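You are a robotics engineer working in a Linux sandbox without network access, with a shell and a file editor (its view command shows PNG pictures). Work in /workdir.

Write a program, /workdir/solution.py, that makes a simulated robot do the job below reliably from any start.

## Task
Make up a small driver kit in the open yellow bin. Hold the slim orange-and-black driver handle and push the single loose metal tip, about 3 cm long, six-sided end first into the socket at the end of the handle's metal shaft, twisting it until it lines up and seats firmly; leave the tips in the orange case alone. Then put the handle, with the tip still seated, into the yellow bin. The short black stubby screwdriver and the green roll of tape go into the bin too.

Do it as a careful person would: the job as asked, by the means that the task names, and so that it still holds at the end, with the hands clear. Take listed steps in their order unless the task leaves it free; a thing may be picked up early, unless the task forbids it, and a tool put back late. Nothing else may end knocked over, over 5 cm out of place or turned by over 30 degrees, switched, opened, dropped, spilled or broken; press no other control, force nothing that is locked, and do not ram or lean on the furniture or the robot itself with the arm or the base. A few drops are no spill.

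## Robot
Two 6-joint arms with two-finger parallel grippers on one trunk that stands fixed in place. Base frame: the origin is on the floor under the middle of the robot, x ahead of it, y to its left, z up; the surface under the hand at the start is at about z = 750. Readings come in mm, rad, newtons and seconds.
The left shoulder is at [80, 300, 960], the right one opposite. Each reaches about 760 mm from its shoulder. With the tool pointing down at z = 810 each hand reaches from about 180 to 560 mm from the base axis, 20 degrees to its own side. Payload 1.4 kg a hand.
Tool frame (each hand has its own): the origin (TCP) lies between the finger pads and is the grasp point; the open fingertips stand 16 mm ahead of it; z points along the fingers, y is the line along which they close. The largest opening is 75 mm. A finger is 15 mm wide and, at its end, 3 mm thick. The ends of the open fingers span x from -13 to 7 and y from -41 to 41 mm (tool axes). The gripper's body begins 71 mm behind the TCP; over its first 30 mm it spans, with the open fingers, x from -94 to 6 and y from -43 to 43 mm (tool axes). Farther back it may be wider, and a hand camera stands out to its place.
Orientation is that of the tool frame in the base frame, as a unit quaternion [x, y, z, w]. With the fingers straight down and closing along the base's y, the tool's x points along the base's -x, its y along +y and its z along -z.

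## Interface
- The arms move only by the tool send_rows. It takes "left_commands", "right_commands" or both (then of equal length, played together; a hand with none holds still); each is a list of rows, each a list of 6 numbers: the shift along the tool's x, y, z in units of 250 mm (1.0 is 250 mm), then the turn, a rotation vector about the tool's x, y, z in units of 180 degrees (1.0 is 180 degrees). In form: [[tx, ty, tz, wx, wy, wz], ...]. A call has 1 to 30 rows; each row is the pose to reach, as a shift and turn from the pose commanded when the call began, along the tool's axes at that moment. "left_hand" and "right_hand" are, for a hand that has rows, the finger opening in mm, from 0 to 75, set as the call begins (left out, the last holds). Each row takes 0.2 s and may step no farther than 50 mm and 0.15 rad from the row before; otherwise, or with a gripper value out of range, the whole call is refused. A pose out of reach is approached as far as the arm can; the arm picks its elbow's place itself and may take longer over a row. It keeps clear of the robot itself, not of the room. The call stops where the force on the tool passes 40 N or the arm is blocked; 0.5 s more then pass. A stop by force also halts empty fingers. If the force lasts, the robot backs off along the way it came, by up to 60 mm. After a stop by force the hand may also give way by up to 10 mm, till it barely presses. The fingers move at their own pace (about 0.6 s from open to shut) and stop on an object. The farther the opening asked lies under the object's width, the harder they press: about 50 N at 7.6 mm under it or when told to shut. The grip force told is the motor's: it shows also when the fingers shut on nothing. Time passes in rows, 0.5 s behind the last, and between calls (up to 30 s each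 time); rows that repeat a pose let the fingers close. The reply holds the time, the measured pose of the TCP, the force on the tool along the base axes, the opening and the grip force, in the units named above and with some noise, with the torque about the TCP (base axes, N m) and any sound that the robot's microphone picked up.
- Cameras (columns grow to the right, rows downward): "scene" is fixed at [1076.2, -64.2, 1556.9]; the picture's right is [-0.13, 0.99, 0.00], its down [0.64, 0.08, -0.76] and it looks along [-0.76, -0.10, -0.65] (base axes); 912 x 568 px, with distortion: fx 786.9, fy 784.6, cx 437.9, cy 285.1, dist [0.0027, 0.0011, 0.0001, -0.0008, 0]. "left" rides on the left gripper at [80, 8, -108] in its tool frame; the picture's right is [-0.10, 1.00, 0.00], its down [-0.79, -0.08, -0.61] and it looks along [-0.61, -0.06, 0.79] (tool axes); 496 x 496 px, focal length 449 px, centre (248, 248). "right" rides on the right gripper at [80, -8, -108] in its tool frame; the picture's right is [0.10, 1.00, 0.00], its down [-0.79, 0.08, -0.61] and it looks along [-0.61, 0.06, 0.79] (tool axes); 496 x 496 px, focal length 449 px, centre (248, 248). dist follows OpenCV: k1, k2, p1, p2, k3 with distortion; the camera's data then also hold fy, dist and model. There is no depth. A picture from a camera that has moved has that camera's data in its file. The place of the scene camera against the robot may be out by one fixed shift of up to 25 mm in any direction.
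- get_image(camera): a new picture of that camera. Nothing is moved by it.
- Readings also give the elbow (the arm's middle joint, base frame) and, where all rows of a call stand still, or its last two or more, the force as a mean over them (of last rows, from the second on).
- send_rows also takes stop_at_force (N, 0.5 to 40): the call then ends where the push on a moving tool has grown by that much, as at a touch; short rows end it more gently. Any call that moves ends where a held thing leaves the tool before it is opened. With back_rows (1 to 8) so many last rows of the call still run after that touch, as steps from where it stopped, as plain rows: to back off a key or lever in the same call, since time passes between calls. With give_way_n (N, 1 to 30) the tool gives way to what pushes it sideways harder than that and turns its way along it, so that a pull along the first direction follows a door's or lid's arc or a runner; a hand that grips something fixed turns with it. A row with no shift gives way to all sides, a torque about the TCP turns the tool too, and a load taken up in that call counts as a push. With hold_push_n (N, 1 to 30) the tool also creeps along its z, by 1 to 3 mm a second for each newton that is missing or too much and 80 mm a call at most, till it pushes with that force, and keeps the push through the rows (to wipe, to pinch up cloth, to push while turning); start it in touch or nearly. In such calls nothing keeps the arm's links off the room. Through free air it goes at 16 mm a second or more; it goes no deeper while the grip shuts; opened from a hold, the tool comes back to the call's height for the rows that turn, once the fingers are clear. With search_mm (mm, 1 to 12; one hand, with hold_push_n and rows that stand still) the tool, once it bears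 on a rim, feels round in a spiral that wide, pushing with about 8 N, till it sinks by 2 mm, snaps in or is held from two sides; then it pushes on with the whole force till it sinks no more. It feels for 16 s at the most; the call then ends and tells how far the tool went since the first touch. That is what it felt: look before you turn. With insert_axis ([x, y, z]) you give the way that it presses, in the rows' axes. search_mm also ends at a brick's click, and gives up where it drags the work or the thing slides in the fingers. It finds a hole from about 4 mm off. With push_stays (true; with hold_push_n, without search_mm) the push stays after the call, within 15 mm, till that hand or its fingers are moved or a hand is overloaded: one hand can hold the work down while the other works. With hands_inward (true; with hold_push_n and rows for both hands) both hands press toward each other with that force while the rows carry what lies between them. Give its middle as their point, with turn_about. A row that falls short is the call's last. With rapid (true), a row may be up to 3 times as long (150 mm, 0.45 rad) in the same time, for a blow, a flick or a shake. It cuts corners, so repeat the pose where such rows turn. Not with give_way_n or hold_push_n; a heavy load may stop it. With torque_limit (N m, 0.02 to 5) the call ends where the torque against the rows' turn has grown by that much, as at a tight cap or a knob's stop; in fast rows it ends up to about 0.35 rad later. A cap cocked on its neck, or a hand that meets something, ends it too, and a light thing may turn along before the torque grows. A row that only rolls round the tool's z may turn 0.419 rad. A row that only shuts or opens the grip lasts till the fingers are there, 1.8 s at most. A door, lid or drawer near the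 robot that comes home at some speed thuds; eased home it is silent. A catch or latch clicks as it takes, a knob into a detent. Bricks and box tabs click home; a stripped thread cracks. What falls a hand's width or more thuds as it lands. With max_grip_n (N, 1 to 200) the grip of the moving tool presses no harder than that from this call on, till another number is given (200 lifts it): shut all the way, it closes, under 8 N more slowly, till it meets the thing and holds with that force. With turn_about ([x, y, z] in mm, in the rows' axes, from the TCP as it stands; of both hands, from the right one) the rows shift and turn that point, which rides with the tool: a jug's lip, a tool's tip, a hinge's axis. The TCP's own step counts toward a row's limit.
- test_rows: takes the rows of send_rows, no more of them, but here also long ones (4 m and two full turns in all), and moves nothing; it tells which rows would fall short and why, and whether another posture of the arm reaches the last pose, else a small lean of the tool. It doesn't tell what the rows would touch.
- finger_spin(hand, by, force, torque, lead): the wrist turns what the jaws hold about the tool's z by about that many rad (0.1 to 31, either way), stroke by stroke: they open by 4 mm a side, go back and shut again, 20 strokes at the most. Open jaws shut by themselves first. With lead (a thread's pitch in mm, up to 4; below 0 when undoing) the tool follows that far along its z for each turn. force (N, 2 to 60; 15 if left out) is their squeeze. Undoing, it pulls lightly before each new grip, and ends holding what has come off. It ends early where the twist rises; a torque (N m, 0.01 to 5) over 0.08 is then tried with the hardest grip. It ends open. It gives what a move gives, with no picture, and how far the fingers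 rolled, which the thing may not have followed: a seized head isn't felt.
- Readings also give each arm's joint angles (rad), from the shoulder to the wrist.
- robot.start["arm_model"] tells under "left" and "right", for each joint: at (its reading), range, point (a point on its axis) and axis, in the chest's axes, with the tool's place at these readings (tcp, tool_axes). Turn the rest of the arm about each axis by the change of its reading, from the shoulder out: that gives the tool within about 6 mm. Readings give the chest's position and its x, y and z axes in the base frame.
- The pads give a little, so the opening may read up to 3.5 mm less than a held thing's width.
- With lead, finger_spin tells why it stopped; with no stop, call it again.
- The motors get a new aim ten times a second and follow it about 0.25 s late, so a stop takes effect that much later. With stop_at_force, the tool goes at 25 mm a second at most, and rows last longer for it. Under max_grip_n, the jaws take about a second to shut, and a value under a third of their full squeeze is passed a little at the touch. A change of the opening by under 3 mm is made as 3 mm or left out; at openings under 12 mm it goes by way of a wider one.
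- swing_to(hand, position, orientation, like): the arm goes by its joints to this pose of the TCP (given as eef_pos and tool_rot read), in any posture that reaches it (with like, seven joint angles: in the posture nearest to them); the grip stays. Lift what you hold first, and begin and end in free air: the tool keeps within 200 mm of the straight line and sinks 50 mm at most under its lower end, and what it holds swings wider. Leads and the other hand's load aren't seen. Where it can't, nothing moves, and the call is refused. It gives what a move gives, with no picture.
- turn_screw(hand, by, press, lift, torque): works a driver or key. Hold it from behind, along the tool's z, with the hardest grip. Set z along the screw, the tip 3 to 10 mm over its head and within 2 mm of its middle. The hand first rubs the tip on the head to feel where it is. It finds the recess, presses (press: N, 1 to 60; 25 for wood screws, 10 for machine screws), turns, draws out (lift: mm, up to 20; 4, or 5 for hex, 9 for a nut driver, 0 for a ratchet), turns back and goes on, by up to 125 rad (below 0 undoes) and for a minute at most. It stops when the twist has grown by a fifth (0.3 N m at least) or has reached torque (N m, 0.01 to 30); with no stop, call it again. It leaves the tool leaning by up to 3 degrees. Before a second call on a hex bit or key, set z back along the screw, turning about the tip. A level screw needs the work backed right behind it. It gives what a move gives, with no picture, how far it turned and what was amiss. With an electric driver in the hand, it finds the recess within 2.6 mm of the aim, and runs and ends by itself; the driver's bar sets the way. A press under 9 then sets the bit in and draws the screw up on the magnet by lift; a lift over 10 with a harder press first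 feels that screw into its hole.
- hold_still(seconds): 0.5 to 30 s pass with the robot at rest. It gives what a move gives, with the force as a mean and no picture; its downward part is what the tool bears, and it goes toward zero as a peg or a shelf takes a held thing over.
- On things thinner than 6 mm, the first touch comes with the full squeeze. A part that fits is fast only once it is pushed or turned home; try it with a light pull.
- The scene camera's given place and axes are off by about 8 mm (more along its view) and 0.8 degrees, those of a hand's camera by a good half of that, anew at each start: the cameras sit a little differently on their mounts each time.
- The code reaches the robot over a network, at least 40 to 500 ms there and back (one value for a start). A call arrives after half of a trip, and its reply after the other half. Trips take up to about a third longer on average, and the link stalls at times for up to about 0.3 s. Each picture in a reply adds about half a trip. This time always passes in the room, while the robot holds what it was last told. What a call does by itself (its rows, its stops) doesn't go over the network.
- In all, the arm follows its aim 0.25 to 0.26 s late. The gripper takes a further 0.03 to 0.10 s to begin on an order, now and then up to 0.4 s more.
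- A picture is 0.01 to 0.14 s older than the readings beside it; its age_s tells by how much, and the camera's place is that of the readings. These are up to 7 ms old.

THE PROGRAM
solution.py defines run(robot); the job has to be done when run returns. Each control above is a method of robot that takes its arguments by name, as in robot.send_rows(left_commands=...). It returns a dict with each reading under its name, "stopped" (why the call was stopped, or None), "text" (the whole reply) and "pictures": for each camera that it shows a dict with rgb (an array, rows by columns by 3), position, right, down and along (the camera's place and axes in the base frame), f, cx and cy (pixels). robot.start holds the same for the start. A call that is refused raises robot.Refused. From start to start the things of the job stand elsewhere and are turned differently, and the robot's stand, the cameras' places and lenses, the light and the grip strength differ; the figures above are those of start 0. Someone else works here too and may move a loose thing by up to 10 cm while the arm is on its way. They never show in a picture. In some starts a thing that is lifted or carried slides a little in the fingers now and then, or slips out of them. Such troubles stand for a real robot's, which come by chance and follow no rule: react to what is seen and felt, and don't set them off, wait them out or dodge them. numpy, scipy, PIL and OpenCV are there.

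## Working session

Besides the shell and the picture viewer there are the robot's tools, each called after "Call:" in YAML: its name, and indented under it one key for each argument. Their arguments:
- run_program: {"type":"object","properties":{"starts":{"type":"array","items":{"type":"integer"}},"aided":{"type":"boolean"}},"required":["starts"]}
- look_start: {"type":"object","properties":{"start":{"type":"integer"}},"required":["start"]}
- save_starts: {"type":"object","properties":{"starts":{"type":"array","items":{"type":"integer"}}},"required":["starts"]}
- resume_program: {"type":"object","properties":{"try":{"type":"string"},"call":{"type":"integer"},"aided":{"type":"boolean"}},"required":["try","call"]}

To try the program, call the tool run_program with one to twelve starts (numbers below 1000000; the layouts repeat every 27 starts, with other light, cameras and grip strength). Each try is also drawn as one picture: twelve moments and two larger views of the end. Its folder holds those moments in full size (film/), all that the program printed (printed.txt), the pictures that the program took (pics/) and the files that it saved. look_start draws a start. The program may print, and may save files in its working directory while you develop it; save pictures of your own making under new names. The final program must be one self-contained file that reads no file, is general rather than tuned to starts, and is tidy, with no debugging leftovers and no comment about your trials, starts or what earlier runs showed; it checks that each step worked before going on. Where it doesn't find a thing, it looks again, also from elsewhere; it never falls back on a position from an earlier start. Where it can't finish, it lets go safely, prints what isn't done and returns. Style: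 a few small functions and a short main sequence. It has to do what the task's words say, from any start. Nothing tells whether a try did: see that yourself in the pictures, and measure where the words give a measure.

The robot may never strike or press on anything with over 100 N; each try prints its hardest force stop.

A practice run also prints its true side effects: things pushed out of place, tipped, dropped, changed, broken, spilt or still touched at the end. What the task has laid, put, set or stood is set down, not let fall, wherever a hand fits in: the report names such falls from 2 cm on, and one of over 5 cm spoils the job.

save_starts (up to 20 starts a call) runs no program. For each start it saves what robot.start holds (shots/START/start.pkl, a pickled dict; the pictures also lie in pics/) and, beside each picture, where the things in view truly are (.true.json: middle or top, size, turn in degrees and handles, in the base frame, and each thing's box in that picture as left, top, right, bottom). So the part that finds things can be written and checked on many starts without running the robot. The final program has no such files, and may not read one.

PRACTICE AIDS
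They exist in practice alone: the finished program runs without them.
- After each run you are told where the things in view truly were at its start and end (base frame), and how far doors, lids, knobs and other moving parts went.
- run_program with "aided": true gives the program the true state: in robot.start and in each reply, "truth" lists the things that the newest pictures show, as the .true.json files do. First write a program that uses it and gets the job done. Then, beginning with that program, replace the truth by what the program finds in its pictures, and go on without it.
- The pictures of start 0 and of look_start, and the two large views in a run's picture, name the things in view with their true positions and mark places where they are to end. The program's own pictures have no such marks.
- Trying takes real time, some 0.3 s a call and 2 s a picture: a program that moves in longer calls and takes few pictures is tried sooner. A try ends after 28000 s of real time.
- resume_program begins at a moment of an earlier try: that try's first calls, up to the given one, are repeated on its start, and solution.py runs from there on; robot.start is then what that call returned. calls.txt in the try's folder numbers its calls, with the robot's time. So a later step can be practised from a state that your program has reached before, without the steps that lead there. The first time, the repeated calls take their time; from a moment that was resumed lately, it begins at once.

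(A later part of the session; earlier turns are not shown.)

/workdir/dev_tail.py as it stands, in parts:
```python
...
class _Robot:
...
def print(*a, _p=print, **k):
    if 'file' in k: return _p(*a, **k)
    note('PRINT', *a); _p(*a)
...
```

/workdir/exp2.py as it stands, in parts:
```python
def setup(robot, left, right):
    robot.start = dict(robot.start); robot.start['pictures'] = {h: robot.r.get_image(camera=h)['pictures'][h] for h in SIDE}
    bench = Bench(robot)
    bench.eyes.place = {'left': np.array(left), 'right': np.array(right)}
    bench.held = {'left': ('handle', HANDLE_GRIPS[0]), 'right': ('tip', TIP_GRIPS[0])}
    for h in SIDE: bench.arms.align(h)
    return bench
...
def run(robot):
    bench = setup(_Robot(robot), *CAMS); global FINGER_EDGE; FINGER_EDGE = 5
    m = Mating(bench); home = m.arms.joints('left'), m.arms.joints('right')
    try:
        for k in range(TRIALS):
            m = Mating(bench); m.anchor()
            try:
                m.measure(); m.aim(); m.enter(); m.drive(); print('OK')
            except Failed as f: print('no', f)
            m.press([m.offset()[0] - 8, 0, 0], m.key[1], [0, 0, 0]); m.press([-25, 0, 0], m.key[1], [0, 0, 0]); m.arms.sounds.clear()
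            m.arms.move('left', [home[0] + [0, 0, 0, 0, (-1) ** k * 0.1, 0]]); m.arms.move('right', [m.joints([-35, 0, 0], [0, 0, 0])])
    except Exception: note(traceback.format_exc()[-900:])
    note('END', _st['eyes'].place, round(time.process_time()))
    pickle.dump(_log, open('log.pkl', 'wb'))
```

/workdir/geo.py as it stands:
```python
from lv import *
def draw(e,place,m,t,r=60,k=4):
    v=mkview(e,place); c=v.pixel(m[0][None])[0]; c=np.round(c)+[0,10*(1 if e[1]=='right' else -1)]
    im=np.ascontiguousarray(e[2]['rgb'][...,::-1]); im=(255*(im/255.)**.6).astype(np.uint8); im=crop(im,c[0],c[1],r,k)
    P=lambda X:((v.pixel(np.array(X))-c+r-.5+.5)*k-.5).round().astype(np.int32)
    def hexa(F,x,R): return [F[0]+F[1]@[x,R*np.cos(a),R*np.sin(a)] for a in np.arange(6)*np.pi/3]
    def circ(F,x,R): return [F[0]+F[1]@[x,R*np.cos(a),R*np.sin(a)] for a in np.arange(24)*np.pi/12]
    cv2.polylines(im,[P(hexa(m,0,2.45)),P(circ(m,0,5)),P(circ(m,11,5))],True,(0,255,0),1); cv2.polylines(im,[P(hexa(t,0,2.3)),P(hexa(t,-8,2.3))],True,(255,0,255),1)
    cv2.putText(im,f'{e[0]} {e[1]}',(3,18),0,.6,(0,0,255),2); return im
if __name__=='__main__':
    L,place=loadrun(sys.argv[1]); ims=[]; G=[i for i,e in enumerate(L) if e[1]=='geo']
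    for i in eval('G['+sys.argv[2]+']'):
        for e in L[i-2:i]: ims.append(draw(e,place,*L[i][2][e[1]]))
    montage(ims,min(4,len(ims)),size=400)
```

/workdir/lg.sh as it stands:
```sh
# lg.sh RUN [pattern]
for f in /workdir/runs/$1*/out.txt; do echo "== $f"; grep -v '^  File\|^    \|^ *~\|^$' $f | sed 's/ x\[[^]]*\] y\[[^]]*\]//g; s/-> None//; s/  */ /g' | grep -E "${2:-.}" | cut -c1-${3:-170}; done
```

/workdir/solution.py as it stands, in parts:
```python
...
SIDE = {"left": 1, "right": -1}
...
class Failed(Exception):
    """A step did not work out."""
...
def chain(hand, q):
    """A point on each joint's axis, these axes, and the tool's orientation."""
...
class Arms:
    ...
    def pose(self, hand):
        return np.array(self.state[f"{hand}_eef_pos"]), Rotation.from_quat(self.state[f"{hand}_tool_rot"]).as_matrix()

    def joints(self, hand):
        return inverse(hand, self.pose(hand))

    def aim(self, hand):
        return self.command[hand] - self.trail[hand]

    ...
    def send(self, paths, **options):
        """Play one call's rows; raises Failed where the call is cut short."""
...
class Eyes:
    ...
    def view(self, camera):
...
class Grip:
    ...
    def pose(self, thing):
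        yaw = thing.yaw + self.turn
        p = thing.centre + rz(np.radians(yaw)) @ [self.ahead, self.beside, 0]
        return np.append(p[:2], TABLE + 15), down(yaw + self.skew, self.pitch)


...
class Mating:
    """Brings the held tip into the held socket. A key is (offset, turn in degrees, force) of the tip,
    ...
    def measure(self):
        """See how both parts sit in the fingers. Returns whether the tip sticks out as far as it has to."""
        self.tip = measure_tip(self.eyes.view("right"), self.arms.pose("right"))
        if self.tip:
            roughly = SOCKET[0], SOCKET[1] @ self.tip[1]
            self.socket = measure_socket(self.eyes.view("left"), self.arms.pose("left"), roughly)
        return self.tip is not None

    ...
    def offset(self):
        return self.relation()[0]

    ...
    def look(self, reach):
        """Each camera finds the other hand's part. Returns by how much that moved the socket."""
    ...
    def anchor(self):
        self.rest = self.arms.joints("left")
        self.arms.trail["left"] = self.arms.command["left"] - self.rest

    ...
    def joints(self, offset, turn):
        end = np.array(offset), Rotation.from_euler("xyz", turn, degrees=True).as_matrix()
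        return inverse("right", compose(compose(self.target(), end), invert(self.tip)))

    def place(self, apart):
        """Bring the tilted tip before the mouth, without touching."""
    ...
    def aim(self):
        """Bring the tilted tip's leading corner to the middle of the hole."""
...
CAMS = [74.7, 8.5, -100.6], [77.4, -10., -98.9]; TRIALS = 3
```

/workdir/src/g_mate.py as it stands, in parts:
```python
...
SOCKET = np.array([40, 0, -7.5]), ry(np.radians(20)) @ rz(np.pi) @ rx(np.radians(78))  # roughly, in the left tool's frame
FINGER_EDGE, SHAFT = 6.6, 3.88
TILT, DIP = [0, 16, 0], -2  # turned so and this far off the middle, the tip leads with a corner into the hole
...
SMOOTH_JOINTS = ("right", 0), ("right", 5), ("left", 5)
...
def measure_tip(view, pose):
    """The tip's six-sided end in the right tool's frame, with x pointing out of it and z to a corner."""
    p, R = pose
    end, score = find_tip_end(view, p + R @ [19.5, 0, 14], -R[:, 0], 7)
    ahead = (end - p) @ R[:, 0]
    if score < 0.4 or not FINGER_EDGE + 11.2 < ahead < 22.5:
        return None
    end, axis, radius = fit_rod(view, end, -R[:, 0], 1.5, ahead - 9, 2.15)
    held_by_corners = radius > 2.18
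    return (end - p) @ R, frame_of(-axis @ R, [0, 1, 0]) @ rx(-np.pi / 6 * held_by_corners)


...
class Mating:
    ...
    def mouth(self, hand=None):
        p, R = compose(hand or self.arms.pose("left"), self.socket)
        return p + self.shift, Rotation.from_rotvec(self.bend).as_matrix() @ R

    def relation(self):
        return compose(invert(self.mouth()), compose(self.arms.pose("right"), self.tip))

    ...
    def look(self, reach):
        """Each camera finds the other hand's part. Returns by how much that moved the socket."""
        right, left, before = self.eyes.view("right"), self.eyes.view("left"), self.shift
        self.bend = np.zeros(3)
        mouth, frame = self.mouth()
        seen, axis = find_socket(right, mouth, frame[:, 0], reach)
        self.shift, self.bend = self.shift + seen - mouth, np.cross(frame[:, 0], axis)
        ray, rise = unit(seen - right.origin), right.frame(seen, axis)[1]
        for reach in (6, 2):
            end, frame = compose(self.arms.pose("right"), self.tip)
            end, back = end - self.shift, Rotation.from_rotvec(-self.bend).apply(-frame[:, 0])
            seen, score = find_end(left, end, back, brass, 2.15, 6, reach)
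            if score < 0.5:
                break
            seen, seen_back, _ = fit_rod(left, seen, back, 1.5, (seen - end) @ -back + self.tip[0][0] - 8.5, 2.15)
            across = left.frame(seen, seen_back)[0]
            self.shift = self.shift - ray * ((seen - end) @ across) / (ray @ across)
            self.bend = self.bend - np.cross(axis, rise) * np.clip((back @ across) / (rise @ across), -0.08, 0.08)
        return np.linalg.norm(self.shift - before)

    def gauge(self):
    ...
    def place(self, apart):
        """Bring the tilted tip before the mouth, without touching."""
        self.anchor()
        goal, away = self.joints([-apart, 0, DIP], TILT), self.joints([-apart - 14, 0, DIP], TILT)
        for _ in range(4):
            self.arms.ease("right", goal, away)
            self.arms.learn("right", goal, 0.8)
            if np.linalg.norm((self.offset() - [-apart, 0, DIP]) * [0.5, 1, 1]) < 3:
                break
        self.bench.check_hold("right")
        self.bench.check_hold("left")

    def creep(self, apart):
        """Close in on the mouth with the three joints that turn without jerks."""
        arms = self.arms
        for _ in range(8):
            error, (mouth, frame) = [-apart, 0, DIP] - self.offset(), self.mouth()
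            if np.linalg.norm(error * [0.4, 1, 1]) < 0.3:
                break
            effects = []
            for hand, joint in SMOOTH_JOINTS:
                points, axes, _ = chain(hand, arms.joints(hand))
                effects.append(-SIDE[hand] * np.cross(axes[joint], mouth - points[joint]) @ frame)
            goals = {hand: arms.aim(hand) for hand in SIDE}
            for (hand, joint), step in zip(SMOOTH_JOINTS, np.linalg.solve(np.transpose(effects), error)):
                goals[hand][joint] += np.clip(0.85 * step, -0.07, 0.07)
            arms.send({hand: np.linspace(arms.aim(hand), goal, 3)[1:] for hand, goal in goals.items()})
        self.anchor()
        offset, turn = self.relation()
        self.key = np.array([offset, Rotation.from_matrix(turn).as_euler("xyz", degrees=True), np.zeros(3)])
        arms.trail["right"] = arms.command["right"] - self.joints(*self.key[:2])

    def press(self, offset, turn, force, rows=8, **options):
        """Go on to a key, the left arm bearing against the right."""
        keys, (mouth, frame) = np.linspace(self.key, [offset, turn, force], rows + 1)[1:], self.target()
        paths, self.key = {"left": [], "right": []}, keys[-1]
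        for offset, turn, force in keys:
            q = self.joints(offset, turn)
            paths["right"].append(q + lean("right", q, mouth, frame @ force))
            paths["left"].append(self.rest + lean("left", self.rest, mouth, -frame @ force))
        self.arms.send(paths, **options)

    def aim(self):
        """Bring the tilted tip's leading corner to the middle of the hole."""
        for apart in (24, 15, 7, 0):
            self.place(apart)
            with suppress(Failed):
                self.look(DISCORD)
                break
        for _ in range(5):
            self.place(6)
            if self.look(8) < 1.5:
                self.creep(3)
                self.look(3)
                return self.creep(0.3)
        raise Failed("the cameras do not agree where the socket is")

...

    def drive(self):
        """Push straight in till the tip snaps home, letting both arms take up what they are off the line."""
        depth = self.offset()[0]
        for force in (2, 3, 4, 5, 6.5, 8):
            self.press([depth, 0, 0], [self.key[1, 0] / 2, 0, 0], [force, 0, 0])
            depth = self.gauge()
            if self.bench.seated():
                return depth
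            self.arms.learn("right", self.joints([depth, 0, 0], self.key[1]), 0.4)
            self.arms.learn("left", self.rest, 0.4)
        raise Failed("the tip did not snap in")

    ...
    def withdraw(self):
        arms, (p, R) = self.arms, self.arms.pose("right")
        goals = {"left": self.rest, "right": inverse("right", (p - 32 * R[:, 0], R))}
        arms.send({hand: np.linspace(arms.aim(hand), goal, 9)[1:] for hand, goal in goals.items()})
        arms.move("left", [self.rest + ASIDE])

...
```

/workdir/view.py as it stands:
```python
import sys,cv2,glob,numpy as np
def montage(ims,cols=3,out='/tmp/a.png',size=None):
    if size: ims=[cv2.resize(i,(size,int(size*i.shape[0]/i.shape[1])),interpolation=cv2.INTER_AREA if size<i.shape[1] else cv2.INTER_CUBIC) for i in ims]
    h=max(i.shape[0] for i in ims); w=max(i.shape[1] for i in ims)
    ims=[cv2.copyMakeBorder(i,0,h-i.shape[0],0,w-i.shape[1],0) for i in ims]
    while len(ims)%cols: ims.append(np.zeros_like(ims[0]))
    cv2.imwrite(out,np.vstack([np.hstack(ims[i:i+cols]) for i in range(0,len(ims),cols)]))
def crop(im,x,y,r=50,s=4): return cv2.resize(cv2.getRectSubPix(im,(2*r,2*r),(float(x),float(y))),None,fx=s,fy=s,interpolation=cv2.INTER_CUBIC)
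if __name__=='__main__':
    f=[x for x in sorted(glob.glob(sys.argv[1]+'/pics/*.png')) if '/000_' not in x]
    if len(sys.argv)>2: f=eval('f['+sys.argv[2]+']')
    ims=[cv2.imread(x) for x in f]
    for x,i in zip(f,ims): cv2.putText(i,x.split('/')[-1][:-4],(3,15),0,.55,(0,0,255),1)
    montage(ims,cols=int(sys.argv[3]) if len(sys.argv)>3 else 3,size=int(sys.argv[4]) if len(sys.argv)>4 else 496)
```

```bash
cd /workdir; sh lg.sh 052 . 150 | cut -c1-150 | head -70
```

```text
== /workdir/runs/052_start95/out.txt
[4] measure -> True socket [42.3 0.3 -6.8] [58.6 -0.2 0.4] tip [17.9 -0.2 14. ] [-30. -0.1 0.4]
[6] place 24 off [-24.4 -1.5 -2.7] [] gap 3.0
[8] !! look Failed('the socket is not to be seen')
[9] place 15 off [-14.6 1.1 -0.1] [] gap 3.0
[11] look 28 -> 6.02 shift [1.4 3.2 4.9] bend [0.8 0.7 0.3] off [-13.2 5.3 4.3]
[12] place 6 off [-5.9 -1.4 -2.7] [] gap 3.0
[14] look 8 -> 0.93 shift [2.2 3. 4.5] bend [ 0.1 0.1 -0.3] off [-6.5 -1. -3.4]
[22] creep 3 off [-3.1 -0.2 -0.8] [] gap 3.0
[24] look 3 -> 2.17 shift [0.4 4.1 4. ] bend [ 0.2 0.2 -0. ] off [-1.1 -0.9 -1.2]
[32] creep 0.30 off [ 0.6 1.2 -1.4] [] gap 3.0
[33] press (0, 0, -2) [ 0.9 15.4 2.9] (1, 0, 0) 4 off [ 2. 0.3 -3.2] [] gap 3.0
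[34] press (0.50, 0, 0) [ 0.9 15.4 2.9] (2, 0, 2) off [ 5.5 -0.6 2. ] [] gap 3.0
[36] look 6 -> 4.42 shift [3.8 2. 2.2] bend [-0.2 -0.2 -0.5] off [1.5 0. 0.1]
[37] press (0.50, 0, 0) (0, 7, 0) (2, 0, 1.50) off [ 3.6 -0.1 -0.1] [] gap 3.0
[39] look 6 -> 0.29 shift [4. 2.1 2.5] bend [-0.2 -0.2 -0.5] off [3.6 0.1 0.1]
[40] press (3.57, 0, 0) (0.00, 0, 0) (2, 0, 0) off [ 7. -0.3 0.2] [] gap 3.0
[41] gauge -> 6.92 shift [4.4 2.3 2.2] off [ 6.9 0.1 -0.1]
[42] press (6.92, 0, 0) (0.00, 0, 0) (3, 0, 0) off [ 9. 0.7 -0.1] [] gap 3.0
[43] gauge -> 8.38 shift [4.4 1.5 2.1] off [ 8.4 0. -0.1]
[44] HEARD snap
[44] press (8.38, 0, 0) (0.00, 0, 0) (4, 0, 0) off [12.1 0.3 0.1] ['snap'] gap 3.0
[45] gauge -> 11.33 shift [4.8 0.8 1.9] off [11.3 0. -0.1]
[45] PRINT OK
[46] press (3.33, 0, 0) [0. 0. 0.] (0, 0, 0) off [ 5.2 -0.2 0.2] ['snap'] gap 3.0
[47] press (-25, 0, 0) [0. 0. 0.] (0, 0, 0) off [ 2.7 -0.7 -0.6] ['snap'] gap 3.0
[49] HEARD pop
[51] measure -> True socket [42.3 0.2 -6.6] [61.6 -0.1 0.3] tip [17.9 -0.2 14. ] [-30. -0. 0.2]
[53] place 24 off [-28.9 -0.7 -1.7] ['pop'] gap 3.0
[55] !! look Failed('the socket is not to be seen')
[56] place 15 off [-16.7 0.9 -2. ] ['pop'] gap 3.0
[58] look 28 -> 5.83 shift [2. 3.5 4.2] bend [1.2 1.1 0.2] off [-15.5 5.6 1.7]
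[59] place 6 off [-5.3 1.6 -0. ] ['pop'] gap 3.0
[61] look 8 -> 0.44 shift [2.3 3.6 3.8] bend [ 0.3 0.3 -0.4] off [-5.4 1.8 -0.5]
[69] creep 3 off [-4.8 1.2 -2. ] ['pop'] gap 3.0
[71] look 3 -> 1.87 shift [0.4 3.8 3.9] bend [ 0.2 0.1 -0.6] off [-3.4 -0. -1.6]
[79] creep 0.30 off [ 0.8 -0.3 -1.8] ['pop'] gap 3.0
[80] press (0, 0, -2) [-0.1 11.2 0.2] (1, 0, 0) 4 off [ 2. -0.4 -1.4] ['pop'] gap 3.0
[81] press (0.50, 0, 0) [-0.1 11.2 0.2] (2, 0, 2) off [ 5.3 -1.4 1.7] ['pop'] gap 3.0
[83] look 6 -> 3.88 shift [3.9 2.6 2.6] bend [ 0.1 0. -0.7] off [2.2 0.1 0. ]
[84] press (2.15, 0, 0) (-0.06, 0, 0) (2, 0, 0) off [6.7 0.4 0.3] ['pop'] gap 3.0
[85] gauge -> 6.26 shift [4. 2.1 2.1] off [ 6.3 0.1 -0.2]
[86] press (6.26, 0, 0) (-0.03, 0, 0) (3, 0, 0) off [ 9.2 0.3 -0.4] ['pop'] gap 3.0
[87] gauge -> 8.59 shift [4.2 1.5 2.4] off [ 8.6 0.1 -0.1]
[88] HEARD snap
[88] press (8.59, 0, 0) (-0.02, 0, 0) (4, 0, 0) off [11.9 0.5 0.5] ['pop', 'snap'] gap 3.0
[89] gauge -> 11.34 shift [4.4 0.8 1.7] off [11.3 0.1 -0.1]
[89] PRINT OK
[90] press (3.34, 0, 0) [-0. 0. 0.] (0, 0, 0) off [ 5.3 -1.1 -0.6] ['pop', 'snap'] gap 3.0
[91] press (-25, 0, 0) [-0. 0. 0.] (0, 0, 0) off [ 2.4 -0.8 -0.8] ['pop', 'snap'] gap 3.0
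[94] measure -> False None
[94] !! place AttributeError("'Mating' object has no attribute 'socket'")
[94] n.py", line 1279, in aim
AttributeError: 'Mating' object has no attribute 'socket'
[94] END {'left': array([ 74.7, 8.5, -100.6]), 'right': array([ 77.4, -10. , -98.9])} 13
```

```bash
cd /workdir; python lv.py 052 93 94
```

```text
(no output)
```

View /tmp/a.png

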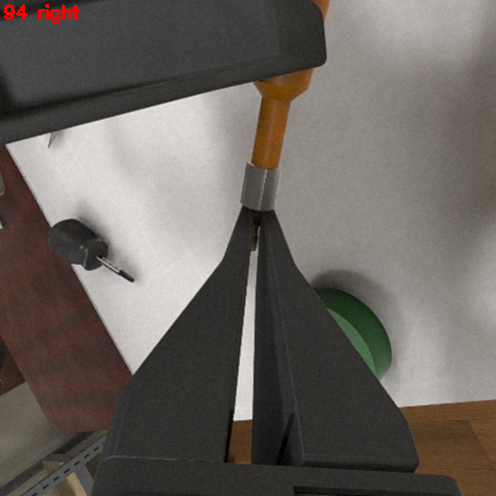

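```bash
cd /workdir; cat > exp3.py <<'E'
def run(robot):
    bench = setup(_Robot(robot), *CAMS)
    m = Mating(bench); m.anchor(); arms = m.arms
    m.measure(); m.place(15); m.look(28); m.place(8); m.look(8); m.place(8); m.look(8)
    np.set_printoptions(precision=2)
    for hand, joint, steps in (('right', 0, [2,2,2,2,2,2,-2,-2,-2,-2,-2,-2,-2,-2]), ('right', 5, [8,8,8,8,-8,-8,-8,-8,-8,-8]), ('left', 5, [8,8,8,8,-8,-8,-8,-8,-8,-8])):
        q0 = {h: arms.joints(h) for h in SIDE}; tot = 0
        for k, st in enumerate(steps):
            goal = arms.aim(hand); goal[joint] += st / 1000; tot += st
            arms.send({hand: np.linspace(arms.aim(hand), goal, 3)[1:]})
            o = m.offset(); s = ''
            if k % 2: m.look(3); s = m.offset()
            print(hand, joint, tot, ((arms.joints(hand) - q0[hand]) * 1000).round().astype(int), o, s)
E
(cat src/*.py dev_tail.py exp2.py exp3.py; echo "CAMS = [74.7, 8.5, -100.6], [77.4, -10., -98.9]; TRIALS = 3") > solution.py
```

```text
(no output)
```

Call:
resume_program:
  try: "051_start95"
  call: 74

```text
start 95: the program crashed; ended at 153 s after 5 calls; force stops 0; side effects: bit is still touched; bit handle is still touched; picture: runs/053_start95/film.png
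truly, at the start (base frame, mm): bit handle middle [420.0, 100.0, 759.0], turned -90.0 degrees; parts bin middle [457.0, -328.0, 816.0], turned 91.0 degrees; insulating tape middle [315.0, 127.0, 759.0], turned 105.0 degrees; stubby screwdriver middle [445.0, 323.0, 766.0], turned -142.0 degrees; tweezers leg middle [552.0, 253.0, 754.0], turned to -0.0 degrees (shut 0.0, open 6.0); tweezers middle [558.0, 256.0, 754.0], turned 90.0 degrees; T10 star bit middle [380.0, -115.0, 752.0], turned -90.0 degrees; steel parts dish middle [630.0, 300.0, 759.0], turned 86.0 degrees; soldering iron plug middle [615.0, -470.0, 807.0], turned 90.0 degrees; modem card middle [778.0, 265.0, 754.0], turned 78.0 degrees; bench socket switch middle [615.0, -549.0, 789.0], turned to -14.0 degrees (shut -14.0, open 14.0); laptop speaker middle [783.0, 224.0, 756.0], turned 105.0 degrees; soldering iron cord middle [731.0, -277.0, 778.0]; bit case lid middle [815.0, 247.0, 753.0], turned to 180.0 degrees (shut 0.0, open 180.0); disc drive tray middle [733.0, -304.0, 764.0], slid to 0.0 (shut 0.0, open 95.0)
truly, at the end (base frame, mm): bit handle middle [447.0, 2.0, 836.0], turned -133.0 degrees; parts bin middle [457.0, -328.0, 816.0], turned 91.0 degrees; insulating tape middle [315.0, 127.0, 759.0], turned 105.0 degrees; stubby screwdriver middle [445.0, 323.0, 766.0], turned -142.0 degrees; T10 star bit middle [380.0, 76.0, 841.0], turned -133.0 degrees; tweezers middle [558.0, 256.0, 754.0], turned 90.0 degrees; tweezers leg middle [552.0, 253.0, 754.0], turned to -0.0 degrees (shut 0.0, open 6.0); laptop bottom shell middle [731.0, -17.0, 775.0], turned 90.0 degrees; laptop display middle [746.0, -31.0, 758.0], turned 90.0 degrees; steel parts dish middle [630.0, 300.0, 759.0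], turned 86.0 degrees; soldering iron cord middle [731.0, -277.0, 778.0]; disc drive eject button middle [679.0, -328.0, 765.0], slid to -0.0 (shut 0.0, open 2.0); display hinge rail middle [790.0, -215.0, 754.0], turned 177.0 degrees; disc drive tray middle [733.0, -304.0, 764.0], slid to 0.0 (shut 0.0, open 95.0)
truly, parts that move: tweezers leg turns from 0 (shut) to 6 (open) degrees: -0 at the start, -0 to -0 on the way, -0 at the end; bench socket switch turns from -14 (shut) to 14 (open) degrees: -14 at the start, -14 to -14 on the way, -14 at the end; bit case lid turns from 0 (shut) to 180 (open) degrees: 180 at the start, 180 to 180 on the way, 180 at the end; disc drive tray slides from 0 (shut) to 95 (open) mm: 0 at the start, 0 to 0 on the way, 0 at the end; disc drive eject button slides from 0 (shut) to 2 (open) mm: -0 at the start, -0 to -0 on the way, -0 at the end
Traceback (most recent call last):
  File "solution.py", line 1513, in run
    m.measure(); m.place(15); m.look(28); m.place(8); m.look(8); m.place(8); m.look(8)
                 ~~~~~~~^^^^
  File "solution.py", line 1434, in g
    try: r = f(*a, **k)
             ~^^^^^^^^^
  File "solution.py", line 1237, in place
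    goal, away = self.joints([-apart, 0, DIP], TILT), self.joints([-apart - 14, 0, DIP], TILT)
                 ~~~~~~~~~~~^^^^^^^^^^^^^^^^^^^^^^^^
  File "solution.py", line 1232, in joints
    return inverse("right", compose(compose(self.target(), end), invert(self.tip)))
                                            ~~~~~~~~~~~^^
  File "solution.py", line 1228, in target
    return self.mouth(forward("left", self.rest))
           ~~~~~~~~~~^^^^^^^^^^^^^^^^^^^^^^^^^^^^
  File "solution.py", line 1142, in mouth
    p, R = compose(hand or self.arms.pose("left"), self.socket)
                                                   ^^^^^^^^^^^
AttributeError: 'Mating' object has no attribute 'socket'
```

```bash
cd /workdir; (cat src/*.py dev_tail.py exp2.py exp3.py; echo "CAMS = [74.7, 8.5, -100.6], [77.4, -10., -98.9]; TRIALS = 3; FINGER_EDGE = 5") > solution.py
```

```text
(no output)
```

Call:
resume_program:
  try: "051_start95"
  call: 74

```text
start 95: the program ran to its end; ended at 228 s after 84 calls; force stops 0; side effects: bit is still touched; bit handle is still touched; picture: runs/054_start95/film.png
truly, at the start (base frame, mm): bit handle middle [420.0, 100.0, 759.0], turned -90.0 degrees; parts bin middle [457.0, -328.0, 816.0], turned 91.0 degrees; insulating tape middle [315.0, 127.0, 759.0], turned 105.0 degrees; stubby screwdriver middle [445.0, 323.0, 766.0], turned -142.0 degrees; tweezers leg middle [552.0, 253.0, 754.0], turned to -0.0 degrees (shut 0.0, open 6.0); tweezers middle [558.0, 256.0, 754.0], turned 90.0 degrees; T10 star bit middle [380.0, -115.0, 752.0], turned -90.0 degrees; steel parts dish middle [630.0, 300.0, 759.0], turned 86.0 degrees; soldering iron plug middle [615.0, -470.0, 807.0], turned 90.0 degrees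; modem card middle [778.0, 265.0, 754.0], turned 78.0 degrees; bench socket switch middle [615.0, -549.0, 789.0], turned to -14.0 degrees (shut -14.0, open 14.0); laptop speaker middle [783.0, 224.0, 756.0], turned 105.0 degrees; soldering iron cord middle [731.0, -277.0, 778.0]; bit case lid middle [815.0, 247.0, 753.0], turned to 180.0 degrees (shut 0.0, open 180.0); disc drive tray middle [733.0, -304.0, 764.0], slid to 0.0 (shut 0.0, open 95.0)
truly, at the end (base frame, mm): bit handle middle [446.0, 2.0, 833.0], turned -132.0 degrees; parts bin middle [457.0, -328.0, 816.0], turned 91.0 degrees; insulating tape middle [315.0, 127.0, 759.0], turned 105.0 degrees; stubby screwdriver middle [445.0, 323.0, 766.0], turned -142.0 degrees; T10 star bit middle [398.0, 53.0, 839.0], turned -153.0 degrees; tweezers middle [558.0, 256.0, 754.0], turned 90.0 degrees; tweezers leg middle [552.0, 253.0, 754.0], turned to -0.0 degrees (shut 0.0, open 6.0); laptop bottom shell middle [731.0, -17.0, 775.0], turned 90.0 degrees; laptop display middle [746.0, -31.0, 758.0], turned 90.0 degrees; steel parts dish middle [630.0, 300.0, 759.0], turned 86.0 degrees; soldering iron cord middle [731.0, -277.0, 778.0]; disc drive eject button middle [679.0, -328.0, 765.0], slid to -0.0 (shut 0.0, open 2.0); display hinge rail middle [790.0, -215.0, 754.0], turned 177.0 degrees; disc drive tray middle [733.0, -304.0, 764.0], slid to 0.0 (shut 0.0, open 95.0)
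truly, parts that move: tweezers leg turns from 0 (shut) to 6 (open) degrees: -0 at the start, -0 to -0 on the way, -0 at the end; bench socket switch turns from -14 (shut) to 14 (open) degrees: -14 at the start, -14 to -14 on the way, -14 at the end; bit case lid turns from 0 (shut) to 180 (open) degrees: 180 at the start, 180 to 180 on the way, 180 at the end; disc drive tray slides from 0 (shut) to 95 (open) mm: 0 at the start, 0 to 0 on the way, 0 at the end; disc drive eject button slides from 0 (shut) to 2 (open) mm: -0 at the start, -0 to -0 on the way, -0 at the end
right 0 2 [ 0 -4  9 -6 -2 -6] [-9.04 -0.29 -1.76] 
right 0 4 [ 0 -4 11 -8 -2 -6] [-8.95  0.12 -1.54] [-8.53 -0.11 -1.79]
right 0 6 [ 2 -5 12 -7 -2 -7] [-9.46  0.06 -1.93] 
right 0 8 [ 3 -6 13 -8 -1 -6] [-9.59  0.48 -2.01] [-8.44  0.28 -1.76]
right 0 10 [ 4 -5 12 -6 -1 -9] [-9.02  0.1  -1.75] 
right 0 12 [ 5 -5 11 -4  0 -8] [-9.44  0.07 -1.95] [-8.44  0.21 -1.92]
right 0 10 [ 4 -6 12 -6 -3 -6] [-8.3   0.23 -1.86] 
right 0 8 [ 4 -5 13 -9  0 -8] [-7.5   0.14 -1.94] [-8.68  0.15 -2.08]
right 0 6 [ 3 -6 13 -9  0 -9] [-8.54  0.06 -2.47] 
right 0 4 [  1  -7  14  -9  -1 -11] [-7.62 -0.07 -2.65] [-8.68 -0.1  -2.24]
right 0 2 [ -2  -7  15 -10  -6 -15] [-8.14 -0.18 -2.03] 
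right 0 0 [ -3  -8  16 -13  -8 -13] [-7.79 -0.19 -1.77] [-7.15 -0.25 -2.04]
right 0 -2 [ -5  -8  17 -14  -9 -13] [-6.15 -0.26 -2.13] 
right 0 -4 [ -5  -9  17 -13  -9 -13] [-6.08 -0.21 -2.24] [-6.89 -0.32 -2.23]
right 5 8 [ 1  1 -1  1  2  5] [-6.85 -0.07 -2.15] 
right 5 16 [-1  0 -1  4 -2 14] [-6.32  1.04 -1.18] [-6.46  1.18 -1.46]
right 5 24 [-1  0  0  3 -1 18] [-6.3   1.2  -1.64] 
right 5 32 [-1  0  0  3 -1 25] [-6.28  1.62 -1.44] [-6.08  1.5  -1.46]
right 5 24 [-2  0 -1  3 -1 25] [-6.02  1.27 -1.51] 
right 5 16 [-3 -1 -1  3 -3 21] [-5.48  0.83 -1.95] [-5.91  0.83 -1.75]
right 5 8 [-2  0 -2  3  0 17] [-6.04  0.61 -1.92] 
right 5 0 [-3 -1 -2  5 -3  7] [-6.1  -0.05 -2.09] [-5.86  0.13 -2.19]
right 5 -8 [-3 -1 -1  4 -3 -2] [-5.96 -0.28 -2.51] 
right 5 -16 [-2 -1 -1  5 -1 -4] [-6.09  0.01 -2.42] [-5.69 -0.18 -2.5 ]
left 5 8 [-1  0  0 -1  0  7] [-6.06 -0.27 -3.26] 
left 5 16 [-1 -1  1 -2  0  8] [-5.85 -0.37 -3.35] [-5.84 -0.12 -3.29]
left 5 24 [ 0 -3  7 -8  2 12] [-5.76 -0.1  -4.1 ] 
left 5 32 [ 1 -4  8 -9 -1 22] [-6.62  1.1  -4.94] [-5.82  0.62 -5.17]
left 5 24 [-1 -3  7 -8  0 24] [-5.47 -0.39 -5.61] 
left 5 16 [ -1  -2   6 -10   1  17] [-5.79 -0.78 -5.66] [-6.36 -0.09 -5.36]
left 5 8 [-1  0  3 -9  2  9] [-6.62 -0.5  -4.94] 
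left 5 0 [  0  -4  16 -18  -1   2] [-5.6  -1.1  -5.88] [-5.59 -1.65 -6.15]
left 5 -8 [  0  -2  14 -16  -1  -5] [-5.77 -2.26 -6.04] 
left 5 -16 [  0  -1  13 -15   1 -13] [-5.74 -2.62 -5.38] [-5.73 -2.66 -5.42]
```

```bash
cd /workdir; cat > /tmp/e.py <<'E'
s=open('src/g_mate.py').read()
a=s.index('    def creep(self'); b=s.index('    def press(self')
s=s[:a]+'''    def creep(self, step):
        """Shift the tip against the socket with the three joints that turn without jerks."""
        arms, (mouth, frame) = self.arms, self.mouth()
        goals, effects = {hand: arms.aim(hand) for hand in SIDE}, []
        for hand, joint in SMOOTH_JOINTS:
            points, axes, _ = chain(hand, arms.joints(hand))
            effects.append(-SIDE[hand] * np.cross(axes[joint], mouth - points[joint]) @ frame)
        for (hand, joint), turn in zip(SMOOTH_JOINTS, np.linalg.solve(np.transpose(effects), step)):
            goals[hand][joint] += np.clip(turn, -0.07, 0.07)
        arms.send({hand: np.linspace(arms.aim(hand), goal, 3)[1:] for hand, goal in goals.items()})

'''+s[b:]
a=s.index('        for _ in range(5):\n            self.place(6)'); b=s.index('    def drive(self')
s=s[:a]+'''        for _ in range(4):
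            self.place(6)
            self.look(8)
            if np.linalg.norm(self.offset()[1:] - [0, DIP]) < 3:
                break
        for _ in range(9):
            error = [-0.6, 0, DIP] - self.offset()
            if np.linalg.norm(error * [0.5, 1, 1]) < 0.6:
                return
            self.creep(0.85 * error)
            self.look(4)

    def enter(self):
        """Slide the corner to the hole's wall, and twist till the tip sinks."""
        self.anchor()
        offset, turn = self.relation()
        self.key = np.array([offset, Rotation.from_matrix(turn).as_euler("xyz", degrees=True), np.zeros(3)])
        self.arms.trail["right"] = self.arms.command["right"] - self.joints(*self.key[:2])
        self.press([0, 0, DIP], self.key[1], [1, 0, 0], 4)
        for turn in (self.key[1], [0, 7, 0], [0, 4, 0], [10, 6, 0], [-10, 6, 0]):
            self.press([0.5, 0, 0], turn, [2, 0, 1.8])
            self.look(6)
            if np.linalg.norm(self.offset()[1:]) > 2.5:
                break
            if self.offset()[0] > 2.2:
                return
        raise Failed("the tip did not enter the socket")

'''+s[b:]
s=s.replace("(p - 32 * R[:, 0], R)","(p - 42 * R[:, 0], R)")
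s=s.replace('''        """Each camera finds the other hand's part. Returns by how much that moved the socket."""
        right, left, before = self.eyes.view("right"), self.eyes.view("left"), self.shift
''','''        """Each camera finds the other hand's part."""
        right, left = self.eyes.view("right"), self.eyes.view("left")
''').replace("        return np.linalg.norm(self.shift - before)\n","")
s=s.replace("FINGER_EDGE + 11.2 < ahead < 22.5","17.5 < ahead < 22.5").replace("FINGER_EDGE, SHAFT = 6.6, 3.88","SHAFT = 3.88  # radius of the orange shaft")
open('src/g_mate.py','w').write(s)
E
python /tmp/e.py
cat > mt.sh <<'E'
# one line per start: mating trace and setbacks
for d in /workdir/runs/$1*; do r=$(basename $d); sh /workdir/lg.sh $r 'measure|meet |look |gauge|HEARD|PRINT' 190 | sed 's/.*look 6 .*off/E/; s/.*look 4 .*off/c/; s/.*look 8 .*off/P/; s/.*look 28 .*/L/; s/.*!! look.*/-/; s/.*gauge -> \([^ ]*\).*/g\1/; s/== .workdir.runs.//; s/.out.txt//; s/.*HEARD//; s/.*measure -> True socket \[\([^]]*\)\] \[ *\([^ ]*\) .*tip \[\([^ ]*\) [^[]*\[ *\([^ ]*\) .*/M(\1 f\2 t\3 \4)/; s/.*PRINT/!!/; s/: the commanded pose.*//' | tr '\n' ' ' | sed "s/  */ /g; s/\[ /[/g; s/ \]/]/g" | cut -c1-${2:-700}; echo; done
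E
sed -i 's/; global FINGER_EDGE; FINGER_EDGE = 5//; s/m.press(\[-25, 0, 0\], m.key\[1\], \[0, 0, 0\]); m.arms.sounds.clear()/m.press([-20, 0, 0], m.key[1], [-2.5, 0, 0]); m.press([-25, 0, 0], m.key[1], [0, 0, 0]); m.arms.sounds.clear()/' exp2.py
(cat src/*.py dev_tail.py exp2.py; echo "CAMS = [82.8, 6.5, -105.9], [75., -7.5, -100.2]; TRIALS = 3") > solution.py; python -c "import solution"
```

```text
(no output)
```

Call:
resume_program:
  try: "051_start96"
  call: 78

```text
start 96: the program ran to its end; ended at 173 s after 43 calls; force stops 0; side effects: bit is still touched; bit handle is still touched; picture: runs/055_start96/film.png
truly, at the start (base frame, mm): bit handle middle [420.0, 100.0, 759.0], turned -90.0 degrees; parts bin middle [457.0, -328.0, 816.0], turned 91.0 degrees; insulating tape middle [300.0, -19.0, 759.0], turned -126.0 degrees; stubby screwdriver middle [388.0, 178.0, 766.0], turned -121.0 degrees; tweezers leg middle [552.0, 253.0, 754.0], turned to -0.0 degrees (shut 0.0, open 6.0); tweezers middle [558.0, 256.0, 754.0], turned 90.0 degrees; T10 star bit middle [380.0, -115.0, 752.0], turned -90.0 degrees; steel parts dish middle [630.0, 300.0, 759.0], turned 86.0 degrees; small plastic cup middle [600.0, 480.0, 772.0], turned 90.0 degrees; modem card middle [778.0, 265.0, 754.0], turned 78.0 degrees; laptop speaker middle [783.0, 224.0, 756.0], turned 105.0 degrees; soldering iron cord middle [731.0, -277.0, 778.0]; bit case lid middle [815.0, 247.0, 753.0], turned to 180.0 degrees (shut 0.0, open 180.0); latch block middle [825.0, 279.0, 757.0], turned 110.0 degrees
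truly, at the end (base frame, mm): bit handle middle [446.0, 1.0, 843.0], turned -133.0 degrees; parts bin middle [457.0, -328.0, 816.0], turned 91.0 degrees; insulating tape middle [300.0, -19.0, 759.0], turned -126.0 degrees; stubby screwdriver middle [388.0, 178.0, 766.0], turned -121.0 degrees; T10 star bit middle [402.0, 47.0, 842.0], turned -161.0 degrees; tweezers middle [558.0, 256.0, 754.0], turned 90.0 degrees; tweezers leg middle [552.0, 253.0, 754.0], turned to -0.0 degrees (shut 0.0, open 6.0); laptop bottom shell middle [731.0, -17.0, 775.0], turned 90.0 degrees; laptop display middle [746.0, -31.0, 758.0], turned 90.0 degrees; steel parts dish middle [630.0, 300.0, 759.0], turned 86.0 degrees; soldering iron cord middle [731.0, -277.0, 778.0]; disc drive tray middle [733.0, -304.0, 764.0], slid to 0.0 (shut 0.0, open 95.0)
truly, parts that move: tweezers leg turns from 0 (shut) to 6 (open) degrees: -0 at the start, -0 to -0 on the way, -0 at the end; bit case lid turns from 0 (shut) to 180 (open) degrees: 180 at the start, 180 to 180 on the way, 180 at the end; disc drive eject button slides from 0 (shut) to 2 (open) mm: -0 at the start, -0 to -0 on the way, -0 at the end; disc drive tray slides from 0 (shut) to 95 (open) mm: 0 at the start, 0 to 0 on the way, 0 at the end
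no a move was refused: row 1 steps farther than a row can; nothing moved
```

```bash
cd /workdir; sh mt.sh 055 2000; tail -5 runs/055*/out.txt | cut -c1-200
```

```text
055_start96 M(40.9 -0.1 -5.4 f61.6 t18.7 -30.) - - L P [-4.1 -0.2 -2.7] c [-2.6 -0. -1.5] c [-1.1 -0.2 -0.9] c [-0.7 0. -2.1] E [0.9 -0.4 0.8] E [1. -0.4 0.9] E [1.2 -0.3 0.9] E [1.6 -0.1 0.2] !! no a move was refused: row 1 steps farther than a row can; nothing moved 

  File "solution.py", line 201, in send
    raise Failed(f"a move was refused: {refusal}")
<run_path>.Failed: a move was refused: row 1 steps farther than a row can; nothing moved

[41] END {'left': array([  82.8,    6.5, -105.9]), 'right': array([  75. ,   -7.5, -100.2])} 10
```

```bash
cd /workdir; sh lg.sh 055 'look|press' 150 | tail -17; python geo.py 055 '-5:'
```

```text
[11] !! look Failed('the socket is not to be seen')
[14] look 28 shift [ 8.1 -0.8 -13. ] bend [2.9 2.8 2.2] off [-13.3 0. -16.2]
[17] look 8 shift [ 7.1 0.7 -13.5] bend [3.6 3.5 3. ] off [-4.1 -0.2 -2.7]
[20] look 4 shift [ 7.5 0.6 -13.5] bend [3.6 3.5 3. ] off [-2.6 -0. -1.5]
[23] look 4 shift [ 7.2 -0.7 -13. ] bend [-0.4 -0.4 -2. ] off [-1.1 -0.2 -0.9]
[26] look 4 shift [ 7.6 0.1 -13.4] bend [3.4 3.2 2.7] off [-0.7 0. -2.1]
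[27] press (0, 0, -2) [ 0. 16.6 0.4] (1, 0, 0) 4 off [-0.8 -0.4 -3.5] [] gap 2.9
[28] press (0.50, 0, 0) [ 0. 16.6 0.4] (2, 0, 1.80) off [2.7 0. 0.5] [] gap 2.9
[30] look 6 shift [ 8.5 -1.3 -13.4] bend [-1.8 -1.7 -3.2] off [ 0.9 -0.4 0.8]
[31] press (0.50, 0, 0) (0, 7, 0) (2, 0, 1.80) off [ 1.5 -0.3 0.7] [] gap 2.9
[33] look 6 shift [ 8.8 -1.8 -13.2] bend [-2. -2. -3.6] off [ 1. -0.4 0.9]
[34] press (0.50, 0, 0) (0, 4, 0) (2, 0, 1.80) off [ 0.9 -0.2 0.7] [] gap 2.9
[36] look 6 shift [ 8.4 -1.7 -13. ] bend [-1.9 -1.9 -3.6] off [ 1.2 -0.3 0.9]
[37] press (0.50, 0, 0) (10, 6, 0) (2, 0, 1.80) off [ 0.4 -2.1 1.7] [] gap 2.9
[39] look 6 shift [ 9.4 0.6 -13.8] bend [2.9 2.8 3. ] off [ 1.6 -0.1 0.2]
[40] !! press Failed('a move was refused: row 1 steps farther than a row can; nothing moved')
[41] !! press Failed('a move was refused: row 1 steps farther than a row can; nothing moved')
```

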